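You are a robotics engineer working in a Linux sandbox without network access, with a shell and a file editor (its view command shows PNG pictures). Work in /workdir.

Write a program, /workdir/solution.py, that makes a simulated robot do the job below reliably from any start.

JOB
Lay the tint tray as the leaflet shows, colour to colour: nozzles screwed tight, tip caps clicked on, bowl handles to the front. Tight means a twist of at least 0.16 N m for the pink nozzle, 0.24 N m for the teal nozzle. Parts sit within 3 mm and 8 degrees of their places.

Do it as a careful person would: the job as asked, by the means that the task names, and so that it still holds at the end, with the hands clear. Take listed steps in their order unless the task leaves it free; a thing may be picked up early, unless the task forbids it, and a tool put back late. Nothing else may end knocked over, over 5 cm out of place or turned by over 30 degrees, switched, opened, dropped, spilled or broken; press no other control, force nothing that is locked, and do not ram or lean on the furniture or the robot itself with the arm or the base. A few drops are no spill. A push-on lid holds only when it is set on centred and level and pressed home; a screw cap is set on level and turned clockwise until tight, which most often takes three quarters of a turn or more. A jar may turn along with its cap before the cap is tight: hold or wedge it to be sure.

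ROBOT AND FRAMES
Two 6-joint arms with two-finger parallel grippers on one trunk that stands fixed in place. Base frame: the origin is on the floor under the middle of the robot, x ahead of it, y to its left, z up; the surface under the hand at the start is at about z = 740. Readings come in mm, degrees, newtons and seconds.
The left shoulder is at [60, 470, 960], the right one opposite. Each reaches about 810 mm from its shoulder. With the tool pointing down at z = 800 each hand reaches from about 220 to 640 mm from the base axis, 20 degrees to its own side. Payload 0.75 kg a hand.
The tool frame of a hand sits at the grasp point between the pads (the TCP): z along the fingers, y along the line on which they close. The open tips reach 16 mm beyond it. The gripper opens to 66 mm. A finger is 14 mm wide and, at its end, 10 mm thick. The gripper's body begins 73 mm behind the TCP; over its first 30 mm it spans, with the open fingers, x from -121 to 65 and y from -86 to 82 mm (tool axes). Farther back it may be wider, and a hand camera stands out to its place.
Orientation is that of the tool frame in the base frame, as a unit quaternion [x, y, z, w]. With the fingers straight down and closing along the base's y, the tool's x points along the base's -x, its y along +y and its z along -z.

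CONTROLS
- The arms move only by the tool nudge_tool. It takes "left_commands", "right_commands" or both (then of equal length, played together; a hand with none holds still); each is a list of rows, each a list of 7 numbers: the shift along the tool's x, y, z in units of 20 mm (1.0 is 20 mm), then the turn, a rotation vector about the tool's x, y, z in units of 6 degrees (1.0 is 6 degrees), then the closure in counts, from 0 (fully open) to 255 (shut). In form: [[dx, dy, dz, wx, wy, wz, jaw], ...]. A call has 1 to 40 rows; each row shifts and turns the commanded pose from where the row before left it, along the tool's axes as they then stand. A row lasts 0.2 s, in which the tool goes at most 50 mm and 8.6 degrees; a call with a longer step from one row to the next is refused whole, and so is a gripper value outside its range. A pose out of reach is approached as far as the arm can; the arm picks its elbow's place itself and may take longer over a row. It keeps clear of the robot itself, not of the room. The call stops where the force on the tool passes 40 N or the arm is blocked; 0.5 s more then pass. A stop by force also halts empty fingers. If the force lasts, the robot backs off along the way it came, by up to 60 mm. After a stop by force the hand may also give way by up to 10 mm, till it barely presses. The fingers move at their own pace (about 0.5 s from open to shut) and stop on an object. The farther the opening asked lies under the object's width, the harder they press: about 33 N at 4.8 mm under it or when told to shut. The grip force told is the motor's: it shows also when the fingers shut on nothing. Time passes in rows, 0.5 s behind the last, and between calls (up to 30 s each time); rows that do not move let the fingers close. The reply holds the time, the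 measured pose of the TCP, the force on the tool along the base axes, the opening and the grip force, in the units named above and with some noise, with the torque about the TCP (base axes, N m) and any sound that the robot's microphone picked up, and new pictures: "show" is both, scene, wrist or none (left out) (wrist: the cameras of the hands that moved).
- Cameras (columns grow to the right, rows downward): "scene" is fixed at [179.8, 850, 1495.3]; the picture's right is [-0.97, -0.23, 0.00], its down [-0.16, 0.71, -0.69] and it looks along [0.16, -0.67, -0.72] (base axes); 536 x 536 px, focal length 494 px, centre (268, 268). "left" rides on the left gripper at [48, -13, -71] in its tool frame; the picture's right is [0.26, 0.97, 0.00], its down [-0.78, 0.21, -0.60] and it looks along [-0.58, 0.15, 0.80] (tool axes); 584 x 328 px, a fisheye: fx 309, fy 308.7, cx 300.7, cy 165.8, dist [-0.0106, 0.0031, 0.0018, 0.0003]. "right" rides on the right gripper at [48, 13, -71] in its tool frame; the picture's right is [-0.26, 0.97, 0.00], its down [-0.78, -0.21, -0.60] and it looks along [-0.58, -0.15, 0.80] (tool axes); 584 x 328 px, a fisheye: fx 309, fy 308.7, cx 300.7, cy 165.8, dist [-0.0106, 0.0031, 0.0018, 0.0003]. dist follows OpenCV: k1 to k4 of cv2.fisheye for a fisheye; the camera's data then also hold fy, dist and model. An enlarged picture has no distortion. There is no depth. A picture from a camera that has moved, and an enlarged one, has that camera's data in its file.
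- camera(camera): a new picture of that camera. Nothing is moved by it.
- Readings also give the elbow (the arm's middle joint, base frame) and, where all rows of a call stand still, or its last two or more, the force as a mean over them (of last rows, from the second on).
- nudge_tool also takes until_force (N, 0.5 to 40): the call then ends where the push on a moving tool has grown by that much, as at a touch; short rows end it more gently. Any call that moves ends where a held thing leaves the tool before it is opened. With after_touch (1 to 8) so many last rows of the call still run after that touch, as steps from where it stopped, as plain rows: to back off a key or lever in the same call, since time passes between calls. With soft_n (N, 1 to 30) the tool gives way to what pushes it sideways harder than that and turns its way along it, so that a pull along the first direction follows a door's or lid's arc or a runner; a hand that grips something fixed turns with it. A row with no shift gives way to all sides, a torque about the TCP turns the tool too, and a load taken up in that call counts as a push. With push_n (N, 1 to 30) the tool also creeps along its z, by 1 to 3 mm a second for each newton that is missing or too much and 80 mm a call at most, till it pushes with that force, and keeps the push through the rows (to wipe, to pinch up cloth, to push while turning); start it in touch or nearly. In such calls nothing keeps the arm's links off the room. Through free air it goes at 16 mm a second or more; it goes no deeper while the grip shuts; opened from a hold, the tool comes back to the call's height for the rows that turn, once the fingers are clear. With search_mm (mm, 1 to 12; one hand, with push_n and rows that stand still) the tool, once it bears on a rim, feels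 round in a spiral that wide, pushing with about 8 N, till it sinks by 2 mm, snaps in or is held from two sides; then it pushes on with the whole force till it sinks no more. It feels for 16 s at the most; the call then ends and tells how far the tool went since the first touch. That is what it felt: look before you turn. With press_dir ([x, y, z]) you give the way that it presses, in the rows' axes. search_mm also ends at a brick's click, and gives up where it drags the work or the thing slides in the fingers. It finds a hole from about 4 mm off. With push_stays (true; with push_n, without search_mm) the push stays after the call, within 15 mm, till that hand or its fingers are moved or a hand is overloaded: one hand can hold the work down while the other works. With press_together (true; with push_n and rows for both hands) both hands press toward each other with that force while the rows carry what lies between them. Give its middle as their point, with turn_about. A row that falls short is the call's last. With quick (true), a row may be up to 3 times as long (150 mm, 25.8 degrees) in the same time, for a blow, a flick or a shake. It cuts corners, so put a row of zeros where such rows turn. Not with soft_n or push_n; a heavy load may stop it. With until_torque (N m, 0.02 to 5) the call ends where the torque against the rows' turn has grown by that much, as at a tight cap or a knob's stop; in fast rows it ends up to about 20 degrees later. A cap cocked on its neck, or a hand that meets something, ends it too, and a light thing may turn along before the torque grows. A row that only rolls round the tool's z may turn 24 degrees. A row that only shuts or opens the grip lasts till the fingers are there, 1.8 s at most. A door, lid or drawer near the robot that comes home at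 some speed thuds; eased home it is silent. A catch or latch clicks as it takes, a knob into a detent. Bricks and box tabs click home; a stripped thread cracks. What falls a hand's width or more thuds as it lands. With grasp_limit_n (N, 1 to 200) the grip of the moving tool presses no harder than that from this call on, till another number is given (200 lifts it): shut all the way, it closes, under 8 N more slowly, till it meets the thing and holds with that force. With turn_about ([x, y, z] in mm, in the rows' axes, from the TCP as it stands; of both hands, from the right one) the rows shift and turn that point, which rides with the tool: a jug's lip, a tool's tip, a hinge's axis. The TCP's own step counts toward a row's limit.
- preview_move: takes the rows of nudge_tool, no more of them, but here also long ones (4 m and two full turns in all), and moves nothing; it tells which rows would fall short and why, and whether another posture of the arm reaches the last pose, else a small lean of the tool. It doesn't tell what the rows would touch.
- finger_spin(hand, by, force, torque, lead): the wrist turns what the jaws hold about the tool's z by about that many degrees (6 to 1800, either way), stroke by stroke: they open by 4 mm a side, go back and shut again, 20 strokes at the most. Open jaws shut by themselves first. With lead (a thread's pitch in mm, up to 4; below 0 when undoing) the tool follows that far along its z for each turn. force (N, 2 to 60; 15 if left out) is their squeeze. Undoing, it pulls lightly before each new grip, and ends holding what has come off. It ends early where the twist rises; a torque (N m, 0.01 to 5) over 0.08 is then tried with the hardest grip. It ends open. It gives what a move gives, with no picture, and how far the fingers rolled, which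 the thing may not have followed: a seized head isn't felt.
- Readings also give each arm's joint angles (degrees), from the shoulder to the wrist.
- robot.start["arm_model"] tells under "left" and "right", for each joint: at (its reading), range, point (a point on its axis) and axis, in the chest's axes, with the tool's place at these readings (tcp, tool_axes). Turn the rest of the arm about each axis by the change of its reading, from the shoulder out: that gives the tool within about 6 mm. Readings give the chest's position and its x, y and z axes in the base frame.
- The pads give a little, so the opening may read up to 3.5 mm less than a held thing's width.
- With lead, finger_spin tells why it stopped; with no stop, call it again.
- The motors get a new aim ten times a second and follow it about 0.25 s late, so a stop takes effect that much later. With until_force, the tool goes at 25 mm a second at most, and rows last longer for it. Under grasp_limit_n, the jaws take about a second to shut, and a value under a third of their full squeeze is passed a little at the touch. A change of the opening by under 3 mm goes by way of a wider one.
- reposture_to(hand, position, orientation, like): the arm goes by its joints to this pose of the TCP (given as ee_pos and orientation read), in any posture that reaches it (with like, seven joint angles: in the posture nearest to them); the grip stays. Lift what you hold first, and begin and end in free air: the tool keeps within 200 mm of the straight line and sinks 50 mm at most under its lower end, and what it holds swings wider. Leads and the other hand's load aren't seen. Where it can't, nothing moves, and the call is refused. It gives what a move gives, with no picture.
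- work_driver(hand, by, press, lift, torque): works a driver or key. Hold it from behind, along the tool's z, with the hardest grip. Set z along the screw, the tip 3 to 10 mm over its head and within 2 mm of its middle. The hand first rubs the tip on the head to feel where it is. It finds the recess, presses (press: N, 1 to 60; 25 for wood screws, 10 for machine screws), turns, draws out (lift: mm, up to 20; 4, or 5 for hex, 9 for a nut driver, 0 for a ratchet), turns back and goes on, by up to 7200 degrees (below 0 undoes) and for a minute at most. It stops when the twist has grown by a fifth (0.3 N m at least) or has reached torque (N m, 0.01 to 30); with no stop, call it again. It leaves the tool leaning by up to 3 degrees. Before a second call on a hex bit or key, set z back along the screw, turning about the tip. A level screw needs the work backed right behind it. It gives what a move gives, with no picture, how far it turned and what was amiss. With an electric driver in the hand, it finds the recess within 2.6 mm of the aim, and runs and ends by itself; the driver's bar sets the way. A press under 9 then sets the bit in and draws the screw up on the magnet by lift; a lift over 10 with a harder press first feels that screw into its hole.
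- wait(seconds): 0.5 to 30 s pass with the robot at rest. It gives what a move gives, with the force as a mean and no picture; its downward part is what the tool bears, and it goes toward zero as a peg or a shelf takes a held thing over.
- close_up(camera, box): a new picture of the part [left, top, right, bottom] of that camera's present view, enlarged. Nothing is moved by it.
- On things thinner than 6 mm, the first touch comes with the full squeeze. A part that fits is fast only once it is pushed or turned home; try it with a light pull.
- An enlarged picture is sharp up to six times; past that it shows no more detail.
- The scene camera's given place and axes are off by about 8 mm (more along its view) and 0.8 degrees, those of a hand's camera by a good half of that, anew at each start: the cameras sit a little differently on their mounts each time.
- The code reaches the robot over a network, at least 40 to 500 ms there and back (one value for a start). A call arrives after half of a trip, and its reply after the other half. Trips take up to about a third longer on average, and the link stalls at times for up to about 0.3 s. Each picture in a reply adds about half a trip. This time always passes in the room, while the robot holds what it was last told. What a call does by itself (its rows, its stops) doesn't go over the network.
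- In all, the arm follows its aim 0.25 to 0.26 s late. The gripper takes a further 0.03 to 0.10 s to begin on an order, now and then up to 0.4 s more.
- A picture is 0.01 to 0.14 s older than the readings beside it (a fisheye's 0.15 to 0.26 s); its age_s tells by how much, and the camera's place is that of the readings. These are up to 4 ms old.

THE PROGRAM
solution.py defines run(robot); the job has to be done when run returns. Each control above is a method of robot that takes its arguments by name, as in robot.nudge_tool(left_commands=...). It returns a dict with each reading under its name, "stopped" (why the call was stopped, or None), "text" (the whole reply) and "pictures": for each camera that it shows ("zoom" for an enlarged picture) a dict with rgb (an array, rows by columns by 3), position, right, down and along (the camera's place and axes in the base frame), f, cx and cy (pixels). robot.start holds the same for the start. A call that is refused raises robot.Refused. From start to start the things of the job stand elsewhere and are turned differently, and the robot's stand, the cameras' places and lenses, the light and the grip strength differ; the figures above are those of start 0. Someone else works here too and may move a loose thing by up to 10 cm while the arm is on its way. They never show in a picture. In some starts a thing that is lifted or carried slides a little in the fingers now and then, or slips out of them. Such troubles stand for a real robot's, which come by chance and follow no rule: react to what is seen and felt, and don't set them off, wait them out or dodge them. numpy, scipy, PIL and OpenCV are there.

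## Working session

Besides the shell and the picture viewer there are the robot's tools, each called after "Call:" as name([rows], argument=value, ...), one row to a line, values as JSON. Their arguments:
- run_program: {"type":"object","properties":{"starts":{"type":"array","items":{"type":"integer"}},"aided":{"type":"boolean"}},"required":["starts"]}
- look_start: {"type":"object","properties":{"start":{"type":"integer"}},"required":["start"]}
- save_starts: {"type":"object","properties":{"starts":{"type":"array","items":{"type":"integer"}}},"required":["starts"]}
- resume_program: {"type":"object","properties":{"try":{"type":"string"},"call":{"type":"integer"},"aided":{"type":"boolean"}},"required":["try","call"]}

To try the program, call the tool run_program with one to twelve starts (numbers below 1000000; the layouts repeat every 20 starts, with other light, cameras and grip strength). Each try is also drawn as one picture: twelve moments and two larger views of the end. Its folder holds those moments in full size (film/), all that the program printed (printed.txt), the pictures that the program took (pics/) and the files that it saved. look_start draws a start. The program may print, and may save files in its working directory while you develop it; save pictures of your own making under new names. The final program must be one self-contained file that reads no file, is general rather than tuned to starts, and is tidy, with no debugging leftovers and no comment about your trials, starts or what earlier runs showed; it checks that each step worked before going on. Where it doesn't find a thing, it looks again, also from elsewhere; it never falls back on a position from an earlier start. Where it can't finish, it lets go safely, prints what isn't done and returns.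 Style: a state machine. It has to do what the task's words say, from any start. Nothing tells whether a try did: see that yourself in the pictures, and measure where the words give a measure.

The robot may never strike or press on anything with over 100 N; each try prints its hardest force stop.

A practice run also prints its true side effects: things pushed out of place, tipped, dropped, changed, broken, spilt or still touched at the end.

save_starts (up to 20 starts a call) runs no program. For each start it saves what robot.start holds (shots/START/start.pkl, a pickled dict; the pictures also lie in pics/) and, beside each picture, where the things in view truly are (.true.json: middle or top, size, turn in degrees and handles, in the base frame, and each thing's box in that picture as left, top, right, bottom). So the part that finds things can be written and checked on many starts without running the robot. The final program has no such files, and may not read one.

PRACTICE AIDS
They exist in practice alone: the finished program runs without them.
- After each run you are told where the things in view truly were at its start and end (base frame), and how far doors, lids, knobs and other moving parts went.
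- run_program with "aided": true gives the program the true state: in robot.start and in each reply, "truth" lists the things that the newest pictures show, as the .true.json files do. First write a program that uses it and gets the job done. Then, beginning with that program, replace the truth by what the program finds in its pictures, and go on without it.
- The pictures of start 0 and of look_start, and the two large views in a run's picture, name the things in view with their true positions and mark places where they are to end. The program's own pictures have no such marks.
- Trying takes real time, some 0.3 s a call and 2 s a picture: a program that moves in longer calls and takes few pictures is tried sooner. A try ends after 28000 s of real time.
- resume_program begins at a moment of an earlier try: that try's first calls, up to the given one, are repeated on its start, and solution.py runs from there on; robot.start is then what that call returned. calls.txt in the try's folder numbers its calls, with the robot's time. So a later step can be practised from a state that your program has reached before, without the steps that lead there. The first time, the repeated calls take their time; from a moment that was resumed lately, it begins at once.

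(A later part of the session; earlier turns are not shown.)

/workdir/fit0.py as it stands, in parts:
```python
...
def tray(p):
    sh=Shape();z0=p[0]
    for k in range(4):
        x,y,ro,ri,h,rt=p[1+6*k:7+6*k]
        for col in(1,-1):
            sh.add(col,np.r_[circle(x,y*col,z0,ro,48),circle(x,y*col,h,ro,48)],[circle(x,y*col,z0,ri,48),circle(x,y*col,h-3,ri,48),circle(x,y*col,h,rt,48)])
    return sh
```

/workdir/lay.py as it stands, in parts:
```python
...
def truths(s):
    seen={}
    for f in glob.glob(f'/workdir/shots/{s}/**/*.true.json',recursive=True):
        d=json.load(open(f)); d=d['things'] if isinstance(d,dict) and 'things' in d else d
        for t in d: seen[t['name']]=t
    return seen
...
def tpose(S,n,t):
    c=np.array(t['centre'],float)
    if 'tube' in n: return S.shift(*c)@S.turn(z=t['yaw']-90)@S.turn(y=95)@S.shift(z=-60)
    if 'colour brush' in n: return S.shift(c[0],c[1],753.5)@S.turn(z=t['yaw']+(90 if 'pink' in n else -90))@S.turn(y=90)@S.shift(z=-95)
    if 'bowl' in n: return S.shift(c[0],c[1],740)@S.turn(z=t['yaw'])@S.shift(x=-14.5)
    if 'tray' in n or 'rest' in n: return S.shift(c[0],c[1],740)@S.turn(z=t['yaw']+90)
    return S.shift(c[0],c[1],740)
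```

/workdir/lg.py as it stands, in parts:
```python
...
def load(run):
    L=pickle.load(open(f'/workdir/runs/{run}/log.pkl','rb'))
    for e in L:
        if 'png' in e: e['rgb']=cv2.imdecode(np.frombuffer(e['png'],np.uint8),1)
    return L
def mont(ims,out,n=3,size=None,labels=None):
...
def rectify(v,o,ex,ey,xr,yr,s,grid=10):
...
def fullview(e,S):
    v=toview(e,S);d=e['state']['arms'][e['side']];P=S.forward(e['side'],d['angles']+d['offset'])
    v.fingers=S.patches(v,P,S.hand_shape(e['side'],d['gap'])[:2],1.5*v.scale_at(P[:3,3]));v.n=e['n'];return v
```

```bash
cd /workdir && cat exp/harness.py exp/common.py exp/y1.py exp/y2.py bld.py nt.sh ov.py lg.py fi.sh p1.py
```

```text
# ================================================================ DEV HARNESS
import sys, pickle, time, base64, zlib, traceback, builtins
np.set_printoptions(precision=2,suppress=True,linewidth=190)
LOG=[];DEV=dict(calls=0,truth={},t=0.0,checkpoints={},cpu=time.process_time())
NOTES=[]
def note(*a): NOTES.append(' '.join(['[%d %.0fs]'%(DEV['calls'],DEV['t'])]+[('%.2f'%v if isinstance(v,(float,np.floating)) else str(v)) for v in a]))
class Logged:
    def __init__(s,robot):
        s.r=robot;s.Refused=robot.Refused;s.start=dict(robot.start);s._truth(robot.start)
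    def _truth(s,r):
        if r.get('truth'):
            for t in r['truth']: DEV['truth'][t['name']]=dict(t,call=DEV['calls'])
    def __getattr__(s,name):
        def call(**k):
            DEV['calls']+=1
            r=getattr(s.r,name)(**k);s._truth(r);DEV['t']=r.get('time_s',DEV['t'])
            e=dict(tag='call',n=DEV['calls'],name=name,args={a:b for a,b in k.items() if 'commands' not in a},reply={a:b for a,b in r.items() if a not in('pictures','truth','text')})
            extra=[l for l in r['text'].split('\n') if l.strip() and not l.startswith(('left_','right_','time_s','chest','stops so far')) and 'joints allow a turn' not in l and name!='close_up']
            if extra: e['extra']=extra;note('   text:',' | '.join(extra)[:400])
            LOG.append(e);return r
        return call
TN={'bottle':'banded bottle','tube':'tint tube','brush':'colour brush','bowl':'colour bowl','nozzle':'nozzle','tip cap':'tip cap'}
def tname(p): return p.name[:5]+TN[p.kind.name] if p.kind else {'tray':'tint tray'}.get(p.name,p.name)
def tpose(n,t):
    c=np.array(t['centre'],float)
    if 'tube' in n: return shift(*c)@turn(z=t['yaw']-90)@turn(y=95)@shift(z=-60)
    if 'colour brush' in n: return shift(c[0],c[1],753.5)@turn(z=t['yaw']+(90 if 'pink' in n else -90))@turn(y=90)@shift(z=-95)
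    if 'bowl' in n: return shift(c[0],c[1],740)@turn(z=t['yaw'])@shift(x=-14.5)
    if 'tray' in n or 'rest' in n: return shift(c[0],c[1],740)@turn(z=t['yaw']+90)
    return shift(c[0],c[1],740)
def versus(thing):
    t=DEV['truth'].get(tname(thing))
    if not t or DEV['calls']-t['call']>0 or thing.pose is None: return ''
    mid=thing.centre() if thing.name!='tray' else carry(thing.pose,[0,0,26])
    return 'err %s tilt true %s mine %.1f'%(mid-np.array(t['centre']),t.get('tilt'),angle_between(thing.pose[:3,2],UP))
_look=Arm.look
def look(s,*a,**k):
    v=_look(s,*a,**k);v.n=DEV['calls']
    LOG.append(dict(tag='view',n=v.n,side=s.side,png=cv2.imencode('.png',v.rgb)[1].tobytes(),pose=v.pose.copy(),f=v.focal[0],c=v.centre,state=state(s.room),truth={n:t for n,t in DEV['truth'].items() if t['call']==v.n}));return v
Arm.look=look
_refit=Sight.refit;_fit=Sight.fit
def fit(s,thing,views,*a,**k):
    DEV['fit']=f=_fit(s,thing,views,*a,**k);LOG.append(dict(tag='fit',name=thing.name,views=[getattr(v,'n',None) for v in views],before=thing.pose.copy(),pose=f.pose,count=f.count,support=f.support));return f
def refit(s,thing,views,*a,**k):
    b=thing.pose.copy();r=_refit(s,thing,views,*a,**k);f=DEV['fit']
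    note('  fit',thing.name,'OK' if r else 'FAILED','n',f.found,'sup %.2f'%f.support,'moved',carry(f.pose,thing.middle)-carry(b,thing.middle),'%.1fdeg'%norm(turn_of(f.pose@invert(b))),'doubt %.1f'%f.doubt_at([0,0,0]),versus(thing));return r
Sight.fit=fit;Sight.refit=refit
_send=Arm.send
def send(s,goals,**k):
    try: _send(s,goals,**k)
    finally: LOG.append(dict(tag='send',n=DEV['calls'],side=s.side,rows=len(goals),aimed=s.aimed.copy(),angles=s.angles.copy(),edge=usual_lag(s.side,s.q)+s.trim,pose=s.pose.copy(),gap=s.gap,by=sys._getframe(2).f_code.co_name))
Arm.send=send
PLAINTYPES=(int,float,bool,str,type(None),np.ndarray,np.floating,np.bool_)
def state(room):
    plain=lambda o,skip:{k:(v.copy() if isinstance(v,np.ndarray) else v) for k,v in vars(o).items() if isinstance(v,PLAINTYPES) and k not in skip}
    return dict(corner=room.corner,things={t.name:plain(t,('skin','middle','kind')) for t in [room.tray,room.rest]+room.parts},
        arms={a.side:dict(plain(a,('load',)),load=a.load and a.load.name) for a in room.arms})
def checkpoint(room,name):
    DEV['checkpoints'][DEV['calls']]=dict(state(room),name=name,lens=DEV['lens'],truth=dict(DEV['truth']),calls=DEV['calls']);note('CHECKPOINT',name)
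def restore(room,c):
    room.corner=c['corner'];by={t.name:t for t in [room.tray,room.rest]+room.parts}
    for n,d in c['things'].items(): vars(by[n]).update(d)
    for a in room.arms:
        vars(a).update({k:v for k,v in c['arms'][a.side].items() if k not in('lag','edge','twist')});a.load=a.load and by[a.load]
def harness(robot,work):
    c=pickle.loads(zlib.decompress(base64.b64decode(RESUME))) if RESUME else None
    r=Logged(robot)
    if c:
        DEV['calls']=c['calls'];DEV['truth']=dict(c['truth']);r.start=dict(c['arms']['left']['reply0'],pictures=c['lens']) if 0 else dict(r.start,pictures=c['lens'])
        if 'left_ee_pos' not in r.start: r.start=dict(r.wait(seconds=0.5),pictures=c['lens'])
    DEV['lens']={s:dict(p,rgb=np.zeros_like(p['rgb'])) for s,p in r.start['pictures'].items()}
    try: work(r,c)
    except Exception as e: note(traceback.format_exc());print('CRASH',repr(e)[:200])
    finally:
        note('END cpu %.0f'%(time.process_time()-DEV['cpu']));open('notes.txt','w').write('\n'.join(NOTES)+'\n');pickle.dump(LOG,open('log.pkl','wb'));pickle.dump(DEV['checkpoints'],open('checkpoints.pkl','wb'))
def setup(robot,c,calibrate=True):
    room=Room();room.arms=[Arm(robot,s,room) for s in('left','right')];sight=Sight(room);hands=Hands(room,sight)
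    if c: restore(room,c);return room,sight,hands
    T=DEV['truth'];room.tray.pose=true=tpose('tray',T['tint tray']);tr=room.tray.pose[:2,3]
    room.corner=np.array([180+50*np.round((tr[0]-322)/50),np.round((tr[1]-5)/50)*50-370])
    L,R=room.arms;L.home=posture('left',pointing([200,640,1080],0));R.home=posture('right',pointing([60,-190,1080],90))
    for a in room.arms: a.take_over()
    hands.park(R)
    for a in room.arms if calibrate else ():
        qs=list(sight.viewpoints(a,carry(room.tray.pose,[10,0,20]),(270,330,390),(-20,0,20,40)))
        ok=[]
        for q in sorted(spread_out(qs,7,lambda q:q/[20,20,20,30,25,70]),key=lambda q:q[5]):
            a.travel(q);ok.append(sight.sight_tray(a,60))
        note(a.side,len(qs),'viewpoints',ok)
        hands.park(a)
    calibrate and sight.calibrate();note(room.tray.pose[:3,3]-true[:3,3],L.offset,R.offset)
    for p in room.parts+[room.rest]:
        if tname(p) in T: p.pose=room.tray.pose@invert(true)@tpose(tname(p),T[tname(p)])
        else: note('NO TRUTH',p.name)
    checkpoint(room,'calibrated')
    return room,sight,hands
def legs(room,hands,part):
    way=plan_carrying(room,part)
    note(part.name,[(l.arm.side,part.kind.grips.index(l.grip),l.angle,round(float(l.cost),1)) for l in way])
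    for a in room.arms:
        if a is not way[0].arm: hands.park(a)
    return way
def tr(*names):
    return ' | '.join('%s %s yaw %s tilt %s'%(n,DEV['truth'][n]['centre'],DEV['truth'][n].get('yaw'),DEV['truth'][n].get('tilt')) for n in names if n in DEV['truth'] and DEV['truth'][n]['call']==DEV['calls'])
def run(robot): harness(robot,work)
def dev_log(arm,part,*a):
    T=DEV['truth']
    if not T: return
    arm.look(part.points(),60);n,b=T[part.name],T[part.name[:5]+'banded bottle']
    note(*a,'tz %.2f F'%arm.torque[2],arm.force.round(),'noz',n['centre'],n['tilt'],'bot',b['yaw'],b['tilt'],'rel',wrap(n['yaw']-b['yaw']),'tray',T.get('tint tray',{}).get('centre'))
def work(robot,c):
    room,sight,hands=setup(robot,c)
    for part in room.parts:
        if part.seated and (part.kind is not NOZZLE or getattr(part,'tight',0)): continue
        try:
            if not part.seated:
                way=plan_carrying(room,part)
                if not way or not way[-1].end.socketed: note('NOWAY',part.name);continue
                note('PLAN',part.name,[(l.arm.side,part.kind.grips.index(l.grip),l.angle,round(float(l.cost),1)) for l in way])
                for leg in way:
                    hands.pick(part,leg);hands.place(part,leg)
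                checkpoint(room,part.name+' placed')
            if part.kind is NOZZLE: hands.screw(part);part.tight=1;checkpoint(room,part.name+' tight')
        except Trouble as e:
            note('TROUBLE',e);print(e);return
    for a in room.arms: hands.park(a)
def work(robot,c):
    room=Room();room.arms=[Arm(robot,s,room) for s in('left','right')];sight=Sight(robot,room);hands=Hands(room,sight)
    L,R=room.arms;L.home=posture('left',pointing([200,640,1080],0));R.home=posture('right',pointing([60,-190,1080],90))
    for a in room.arms: a.take_over()
    for a in (L,R): hands.park(a)
    v=sight.overview();room.tray.pose=find_tray(v);true=tpose('tray',DEV['truth']['tint tray']);tr=true[:2,3]
    note('tray',room.tray.pose[:3,3]-true[:3,3])
    room.corner=np.array([180+50*np.round((tr[0]-322)/50),np.round((tr[1]-5)/50)*50-370])
    for a in room.arms:
        qs=list(sight.viewpoints(a,carry(room.tray.pose,[10,0,20]),(270,330,390),(-20,0,20,40)))
        ok=[]
        for q in sorted(spread_out(qs,7,lambda q:q/[20,20,20,30,25,70]),key=lambda q:q[5]):
            a.travel(q);ok.append(sight.sight_tray(a,60))
        note(a.side,len(qs),'viewpoints',ok)
        hands.park(a)
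    sight.calibrate();note(room.tray.pose[:3,3]-true[:3,3],L.offset,R.offset);sight.calibrate_scene()
    targets=[carry(room.tray.pose@turn(z=a),[270,0,15]) for a in(-100,-50,0,50,100)]
    sight.overview()
    for t in targets[::2]+targets[1:2]: sight.overview(t+ring(210,0))
    for t in targets:
        for a in (R,L) if t[1]<-60 else (L,R):
            qs=sorted(sight.viewpoints(a,t,(300,360,420),(-30,-10,10,30)),key=strain)
            qs=[q for q in qs if strain(q)<strain(qs[0])+0.5]
            if len(qs)>3: break
        for o in room.arms:
            if o is not a: hands.park(o)
        note('target',t,a.side,len(qs))
        for q in spread_out(qs,2,lambda q:(forward(a.side,q)@a.mount)[:3,3]):
            a.travel(q);sight.look(a,t+ring(210,0))
"""bld.py EXP [RUN CALL]: builds solution.py from src + harness + exp, optionally with a checkpoint"""
import sys,glob,pickle,zlib,base64
src=''.join(open(f).read().rstrip('\n')+'\n\n\n' for f in sorted(glob.glob('/workdir/src/[a-z]_*.py')))
open('/workdir/lib0.py','w').write(src)
if sys.argv[1]=='final': open('/workdir/solution.py','w').write(src.rstrip('\n')+'\n');sys.exit()
res=''
if len(sys.argv)>2:
    C=pickle.load(open(f'/workdir/runs/{sys.argv[2]}/checkpoints.pkl','rb'))
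    if len(sys.argv)==3: [print(k,c['name']) for k,c in C.items()];sys.exit()
    res=base64.b64encode(zlib.compress(pickle.dumps(C[int(sys.argv[3])]))).decode()
out=src+open('/workdir/exp/harness.py').read()+'RESUME=%r\n'%res+open('/workdir/exp/common.py').read()+open(f'/workdir/exp/{sys.argv[1]}.py').read()
compile(out,'solution.py','exec');open('/workdir/solution.py','w').write(out)
#!/bin/bash
# nt.sh RUN [grep pattern]
cut -c1-${W:-210} runs/$1*/notes.txt | sed 's/\.0,/,/g; s/\.0\]/]/g; s/\.00 / /g; s/  */ /g' | grep -E "${2:-.}"
"""ov.py RUN OUT SIZE COLS calls...: views with the fitted outlines"""
import sys,numpy as np,cv2,lib0 as S
from lg import *
L=load(sys.argv[1]);want=list(map(int,sys.argv[5:]));room=S.Room();by={t.name:t for t in [room.tray,room.rest]+room.parts}
class A: pass
ims=[]
for n in want:
    e=next(e for e in L if e['tag']=='view' and e['n']==abs(n));v=toview(e,S);v.side=e['side'];im=v.rgb.copy()
    room.arms=[]
    for sd,d in e['state']['arms'].items():
        a=A();a.side=sd;a.q=d['angles']+d['offset'];a.gap=d['gap'];room.arms.append(a)
    for k,d in e['state']['things'].items(): vars(by[k]).update(d)
    if n>0:
        for f in L:
            if f['tag']=='fit' and n in f['views']:
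                t=by[f['name']];overlay(S,v,f['pose'],t.pieces,im,S.Sight(room).blockers(v,t))
        a=next(a for a in room.arms if a.side==v.side);overlay(S,v,S.forward(a.side,a.q),S.hand_shape(a.side,a.gap)[:2],im)
    ims.append(im)
mont(ims,sys.argv[2],int(sys.argv[4]),int(sys.argv[3]),want)
import pickle,cv2,numpy as np,sys
def load(run):
    L=pickle.load(open(f'/workdir/runs/{run}/log.pkl','rb'))
    for e in L:
        if 'png' in e: e['rgb']=cv2.imdecode(np.frombuffer(e['png'],np.uint8),1)
    return L
def mont(ims,out,n=3,size=None,labels=None):
    ims=[i if size is None else cv2.resize(i,(size,int(size*i.shape[0]/i.shape[1])),interpolation=cv2.INTER_AREA) for i in ims]
    h=max(i.shape[0] for i in ims);w=max(i.shape[1] for i in ims)
    M=np.zeros((h*((len(ims)+n-1)//n),w*n,3),np.uint8)
    for k,i in enumerate(ims):
        i=i.copy()
        if labels: cv2.putText(i,str(labels[k]),(4,16),0,0.5,(255,255,0),1)
        M[k//n*h:k//n*h+i.shape[0],k%n*w:k%n*w+i.shape[1]]=i
    cv2.imwrite(out,M[...,::-1])
def toview(e,S):
    p=e['pose'];v=S.View(dict(rgb=e['rgb'],position=p[:3,3],right=p[:3,0],down=p[:3,1],along=p[:3,2],f=e['f'],cx=e['c'][0],cy=e['c'][1]))
    return v
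def rectify(v,o,ex,ey,xr,yr,s,grid=10):
    X,Y=np.meshgrid(np.arange(xr[0],xr[1],1/s)+.5/s,np.arange(yr[1],yr[0],-1/s)-.5/s)
    P=np.array(o,float)+X[...,None]*np.array(ex)+Y[...,None]*np.array(ey)
    p=(v.project(P)-.5).astype(np.float32);im=cv2.remap(v.rgb,p[...,0],p[...,1],cv2.INTER_CUBIC)
    if grid:
        ov=im.copy()
        for x in range(int(np.ceil(xr[0]/grid))*grid,int(xr[1]),grid):
            c=int((x-xr[0])*s);cv2.line(ov,(c,0),(c,im.shape[0]),(0,0,255),1);cv2.putText(im,str(x),(c+2,im.shape[0]-4),0,.35,(0,0,255),1);cv2.putText(ov,str(x),(c+2,im.shape[0]-4),0,.35,(0,0,255),1)
        for y in range(int(np.ceil(yr[0]/grid))*grid,int(yr[1]),grid):
            c=int((yr[1]-y)*s);cv2.line(ov,(0,c),(im.shape[1],c),(0,0,255),1);cv2.putText(im,str(y),(2,c-2),0,.35,(0,0,255),1);cv2.putText(ov,str(y),(2,c-2),0,.35,(0,0,255),1)
        im=cv2.addWeighted(im,.65,ov,.35,0)
    return im
def overlay(S,v,pose,pieces,im=None,others=(),edges=True):
    im=v.rgb.copy() if im is None else im
    for p in S.patches(v,pose,pieces):
        if p.piece.colour==0:
            for q in p.border(8)[1]: cv2.circle(im,tuple(np.floor(np.clip(q,-1e4,1e4)).astype(int)),1,(0,0,255),-1)
    pt,sp,n,c=S.outline(v,pose,pieces,others)
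    if len(sp):
        off,good=S.find_edges(v,sp,n,c,3)
        for q,o,g in zip(sp,off,good): cv2.circle(im,tuple(np.floor(q).astype(int)),1,(0,255,0) if g and abs(o)<1.6 else (255,255,0) if g else (255,0,0),-1)
    return im
def fullview(e,S):
    v=toview(e,S);d=e['state']['arms'][e['side']];P=S.forward(e['side'],d['angles']+d['offset'])
    v.fingers=S.patches(v,P,S.hand_shape(e['side'],d['gap'])[:2],1.5*v.scale_at(P[:3,3]));v.n=e['n'];return v
export OMP_NUM_THREADS=1 OPENBLAS_NUM_THREADS=1; python bld.py ${EXP:-y1}; printf "%s\n" "$@" | xargs -P2 -n1 python fi.py
import sys,time,numpy as np,lib0 as S
from lay import *
class A:
    def __init__(s,side,h): s.side=side;s.home=s.q=h
import os,dbg
WHY=os.environ.get('WHY','').split(',')
for st in map(int,sys.argv[1:]):
    T=truths(st);room=S.Room();room.tray.pose=tpose(S,'tray',T['tint tray']);tr=room.tray.pose[:2,3]
    room.corner=np.array([180+50*np.round((tr[0]-322)/50),np.round((tr[1]-5)/50)*50-370])
    room.arms=[A('left',S.posture('left',S.pointing([200,640,1080],0))),A('right',S.posture('right',S.pointing([60,-190,1080],90)))]
    if 'brush rest' in T: room.rest.pose=tpose(S,'rest',T['brush rest'])
    for p in room.parts:
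        if tname(p) in T: p.pose=tpose(S,tname(p),T[tname(p)])
    print('START',st,tr)
    for p in room.parts:
        if p.pose is not None and p.name in WHY:
            print(p.name,'here',S.carry(p.pose,p.middle).round());dbg.station(S,room,p,p.pose);os.environ.get('GOAL') and dbg.station(S,room,p,room.seat_of(p),p.kind.spins,True)
        elif p.pose is not None and WHY==['']:
            t=time.time();w=S.plan_carrying(room,p)
            print('  %-13s'%p.name,None if w is None else ' | '.join('%s g%d lean%3.0f>%3.0f c%.1f%s'%(l.arm.side[0],p.kind.grips.index(l.grip),S.angle_between((l.start.pose@S.turn(z=l.angle)@l.grip.pose)[:3,2],-S.UP),S.angle_between((l.end.pose@S.turn(z=l.angle)@l.grip.pose)[:3,2],-S.UP),l.cost,'' if l.end.socketed else ' @%d,%d'%tuple(S.carry(S.invert(room.tray.pose)@l.end.pose,p.middle)[:2])) for l in w),'%.0fs'%(time.time()-t),'' if w and w[-1].end.socketed else 'FAIL',flush=True)
        p.pose=room.seat_of(p)@S.turn(z=p.kind.spins[0]);p.seated=True
```

View /workdir/start0/pics/000_scene.png

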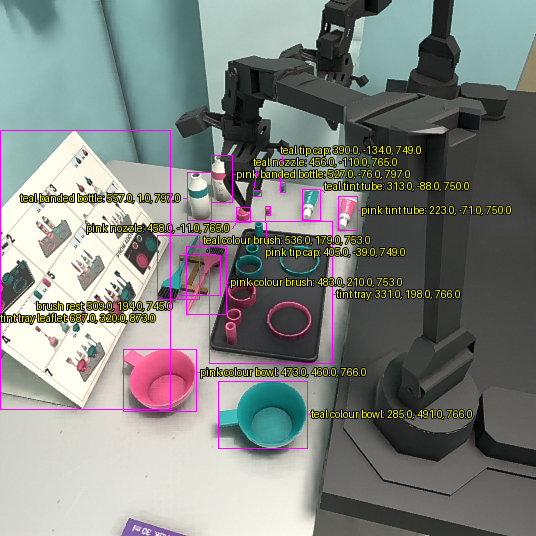

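```bash
cd /workdir && cat fi.py lay.py dbg.py; ls; ls runs
```

```text
import sys,os,time,numpy as np,lib0 as S
from lg import *
from lay import *
np.set_printoptions(precision=2,suppress=True)
V=os.environ.get('V')
S.note=lambda *a:V and any(V in str(x) for x in a[:2]) and print(*a)
for r in sys.argv[1:]:
    E=[e for e in load(r) if e['tag']=='view' and e['side']];views=[fullview(e,S) for e in E];T={}
    for v in views: v.doubt=1.5
    T=truths(int(r.split('start')[1])%20)
    room=S.Room();room.tray.pose=E[0]['state']['things']['tray']['pose'];true=tpose(S,'tray',T['tint tray']);room.corner=E[0]['state']['corner']
    c=S.find_corner(views[:4],room.tray.pose);t=time.time();S.Finder(room,S.Sight(room)).find(views)
    o=[]
    for p in room.parts:
        if p.pose is None: o.append(p.name+' MISSING');continue
        if tname(p) not in T: continue
        w=room.tray.pose@S.invert(true)@tpose(S,tname(p),T[tname(p)]);d=S.norm(p.centre()-S.carry(w,p.middle))
        a=S.angle_between(w[:3,0 if p.kind is S.BOWL else 2],p.pose[:3,0 if p.kind is S.BOWL else 2])
        o.append('%.0f/%.0f'%(d,a) if d<6 and a<6 else '%s %.0f/%.0f'%(p.name,d,a))
    print(r[4:],'corner',None if c is None else (c+(true-room.tray.pose)[:2,3]).round(),' '.join(o),'%.0fs'%(time.time()-t),flush=True)
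import json,glob,numpy as np
def truths(s):
    seen={}
    for f in glob.glob(f'/workdir/shots/{s}/**/*.true.json',recursive=True):
        d=json.load(open(f)); d=d['things'] if isinstance(d,dict) and 'things' in d else d
        for t in d: seen[t['name']]=t
    return seen
NAMES={'bottle':'banded bottle','tube':'tint tube','brush':'colour brush','bowl':'colour bowl','nozzle':'nozzle','tip cap':'tip cap'}
def tname(p): return p.name[:5]+NAMES[p.kind.name]
def tpose(S,n,t):
    c=np.array(t['centre'],float)
    if 'tube' in n: return S.shift(*c)@S.turn(z=t['yaw']-90)@S.turn(y=95)@S.shift(z=-60)
    if 'colour brush' in n: return S.shift(c[0],c[1],753.5)@S.turn(z=t['yaw']+(90 if 'pink' in n else -90))@S.turn(y=90)@S.shift(z=-95)
    if 'bowl' in n: return S.shift(c[0],c[1],740)@S.turn(z=t['yaw'])@S.shift(x=-14.5)
    if 'tray' in n or 'rest' in n: return S.shift(c[0],c[1],740)@S.turn(z=t['yaw']+90)
    return S.shift(c[0],c[1],740)
import numpy as np,collections
HN=['fingA','fingB','rail','wrist','cam','bracket'];BN=['platform','table','shelf','shelftop','leaflet','trayfloor']
def why(S,room,arm,q,gap,without,alone=True):
    pose,c=S.arm_balls(arm.side,q);r=S.BALL_RADII;out=[]
    boxes=room.boxes()
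    def bd(P,k):
        b=np.abs(S.carry(boxes[k][0],P))-boxes[k][1];return np.linalg.norm(np.maximum(b,0),axis=1)+np.minimum(b.max(1),0)
    for n,pc,m in zip(HN,S.hand_shape(arm.side,gap),[0,0,4,4,4,4]):
        P=S.carry(pose,np.r_[pc.skin(24),pc.points])
        for k in range(len(boxes)): out.append((bd(P,k).min()-m,n+'-'+BN[k]))
        for t in room.things():
            if t not in without and t.grip is None: out.append((pc.distance(S.carry(S.invert(pose),t.points())).min()-m,n+'-'+t.name))
    for k in range(len(boxes)): out.append(((bd(c,k)-r).min(),'link-'+BN[k]))
    sp=room.space(arm,without,alone)
    out.append((sp.clearance(q,gap)+.01,'other'))
    return min(out)
def station(S,room,part,pose,spins=(0,),socketed=False):
    lift=(part.kind.sink if socketed else 10)+22
    wo=[part]+([room.base_of(part)] if part.kind in(S.NOZZLE,S.CAP) and socketed else [])
    for arm in room.arms:
        for gi,g in enumerate(part.kind.grips):
            res=[]
            for a in sorted({(a+s)%360 for a in g.angles for s in spins}):
                tool=pose@S.turn(z=a)@g.pose;Q=[S.posture(arm.side,t) for t in(tool,tool@S.shift(z=-45),S.shift(z=lift)@tool)]
                if any(q is None for q in Q): continue
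                w=min(why(S,room,arm,q,round(S.opening(g)),wo) for q in Q);res.append((round(w[0],1),w[1],a))
            if res: print('   ',arm.side,gi,round(S.angle_between(g.pose[:3,2],-S.UP)),len(res),[(float(a),b,c) for a,b,c in sorted(res)[::-1][:2]])
an1.py
an2.py
bld.py
dbg.py
dev.py
exp
f1.py
f2.py
f3.py
f4.py
f5.py
fi.py
fi.sh
fit0.py
js.py
lay.py
lg.py
lib0.py
mk.sh
mont.py
nt.sh
obs1.pkl
old
ov.py
p1.py
pics
plot.py
r1.py
runs
shots
sim.py
solution.py
src
start0
tab.py
002_start1
003_start7
004_start0
005_start14
005_start2
005_start3
006_start0
006_start23
007_start2
008_start14
009_start2
009_start3
010_start3
011_start2
011_start3
012_start3
013_start3
014_start0
014_start2
014_start3
015_start11
015_start3
016_start2
017_start2
018_start2
019_start2
020_start0
020_start2
020_start3
020_start7
021_start0
021_start3
022_start2
023_start2
024_start2
025_start2
026_start2
027_start0
027_start19
027_start2
027_start7
028_start0
028_start1
028_start11
028_start16
028_start18
028_start19
028_start2
028_start7
```

```bash
cd /workdir && export OMP_NUM_THREADS=1 OPENBLAS_NUM_THREADS=1 && python bld.py y1 && cat > c1.py <<'E'
import sys,numpy as np,cv2,lib0 as S
from lg import *
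from lay import *
ims=[]
for r in sys.argv[1:]:
    E=[e for e in load(r) if e['tag']=='view' and e['side']];views=[fullview(e,S) for e in E]
    T=truths(int(r.split('start')[1])%20);tray=E[0]['state']['things']['tray']['pose'];true=tpose(S,'tray',T['tint tray'])
    for v in views[:4]:
        o=tray[:3,3]
        ims.append(rectify(v,o,[0,-1,0],[1,0,0],(100,500),(-260,0),0.9,50))
mont(ims,'pics/c1.png',4)
E
python c1.py 028_start{0,11,19,18}
```

```text
(no output)
```

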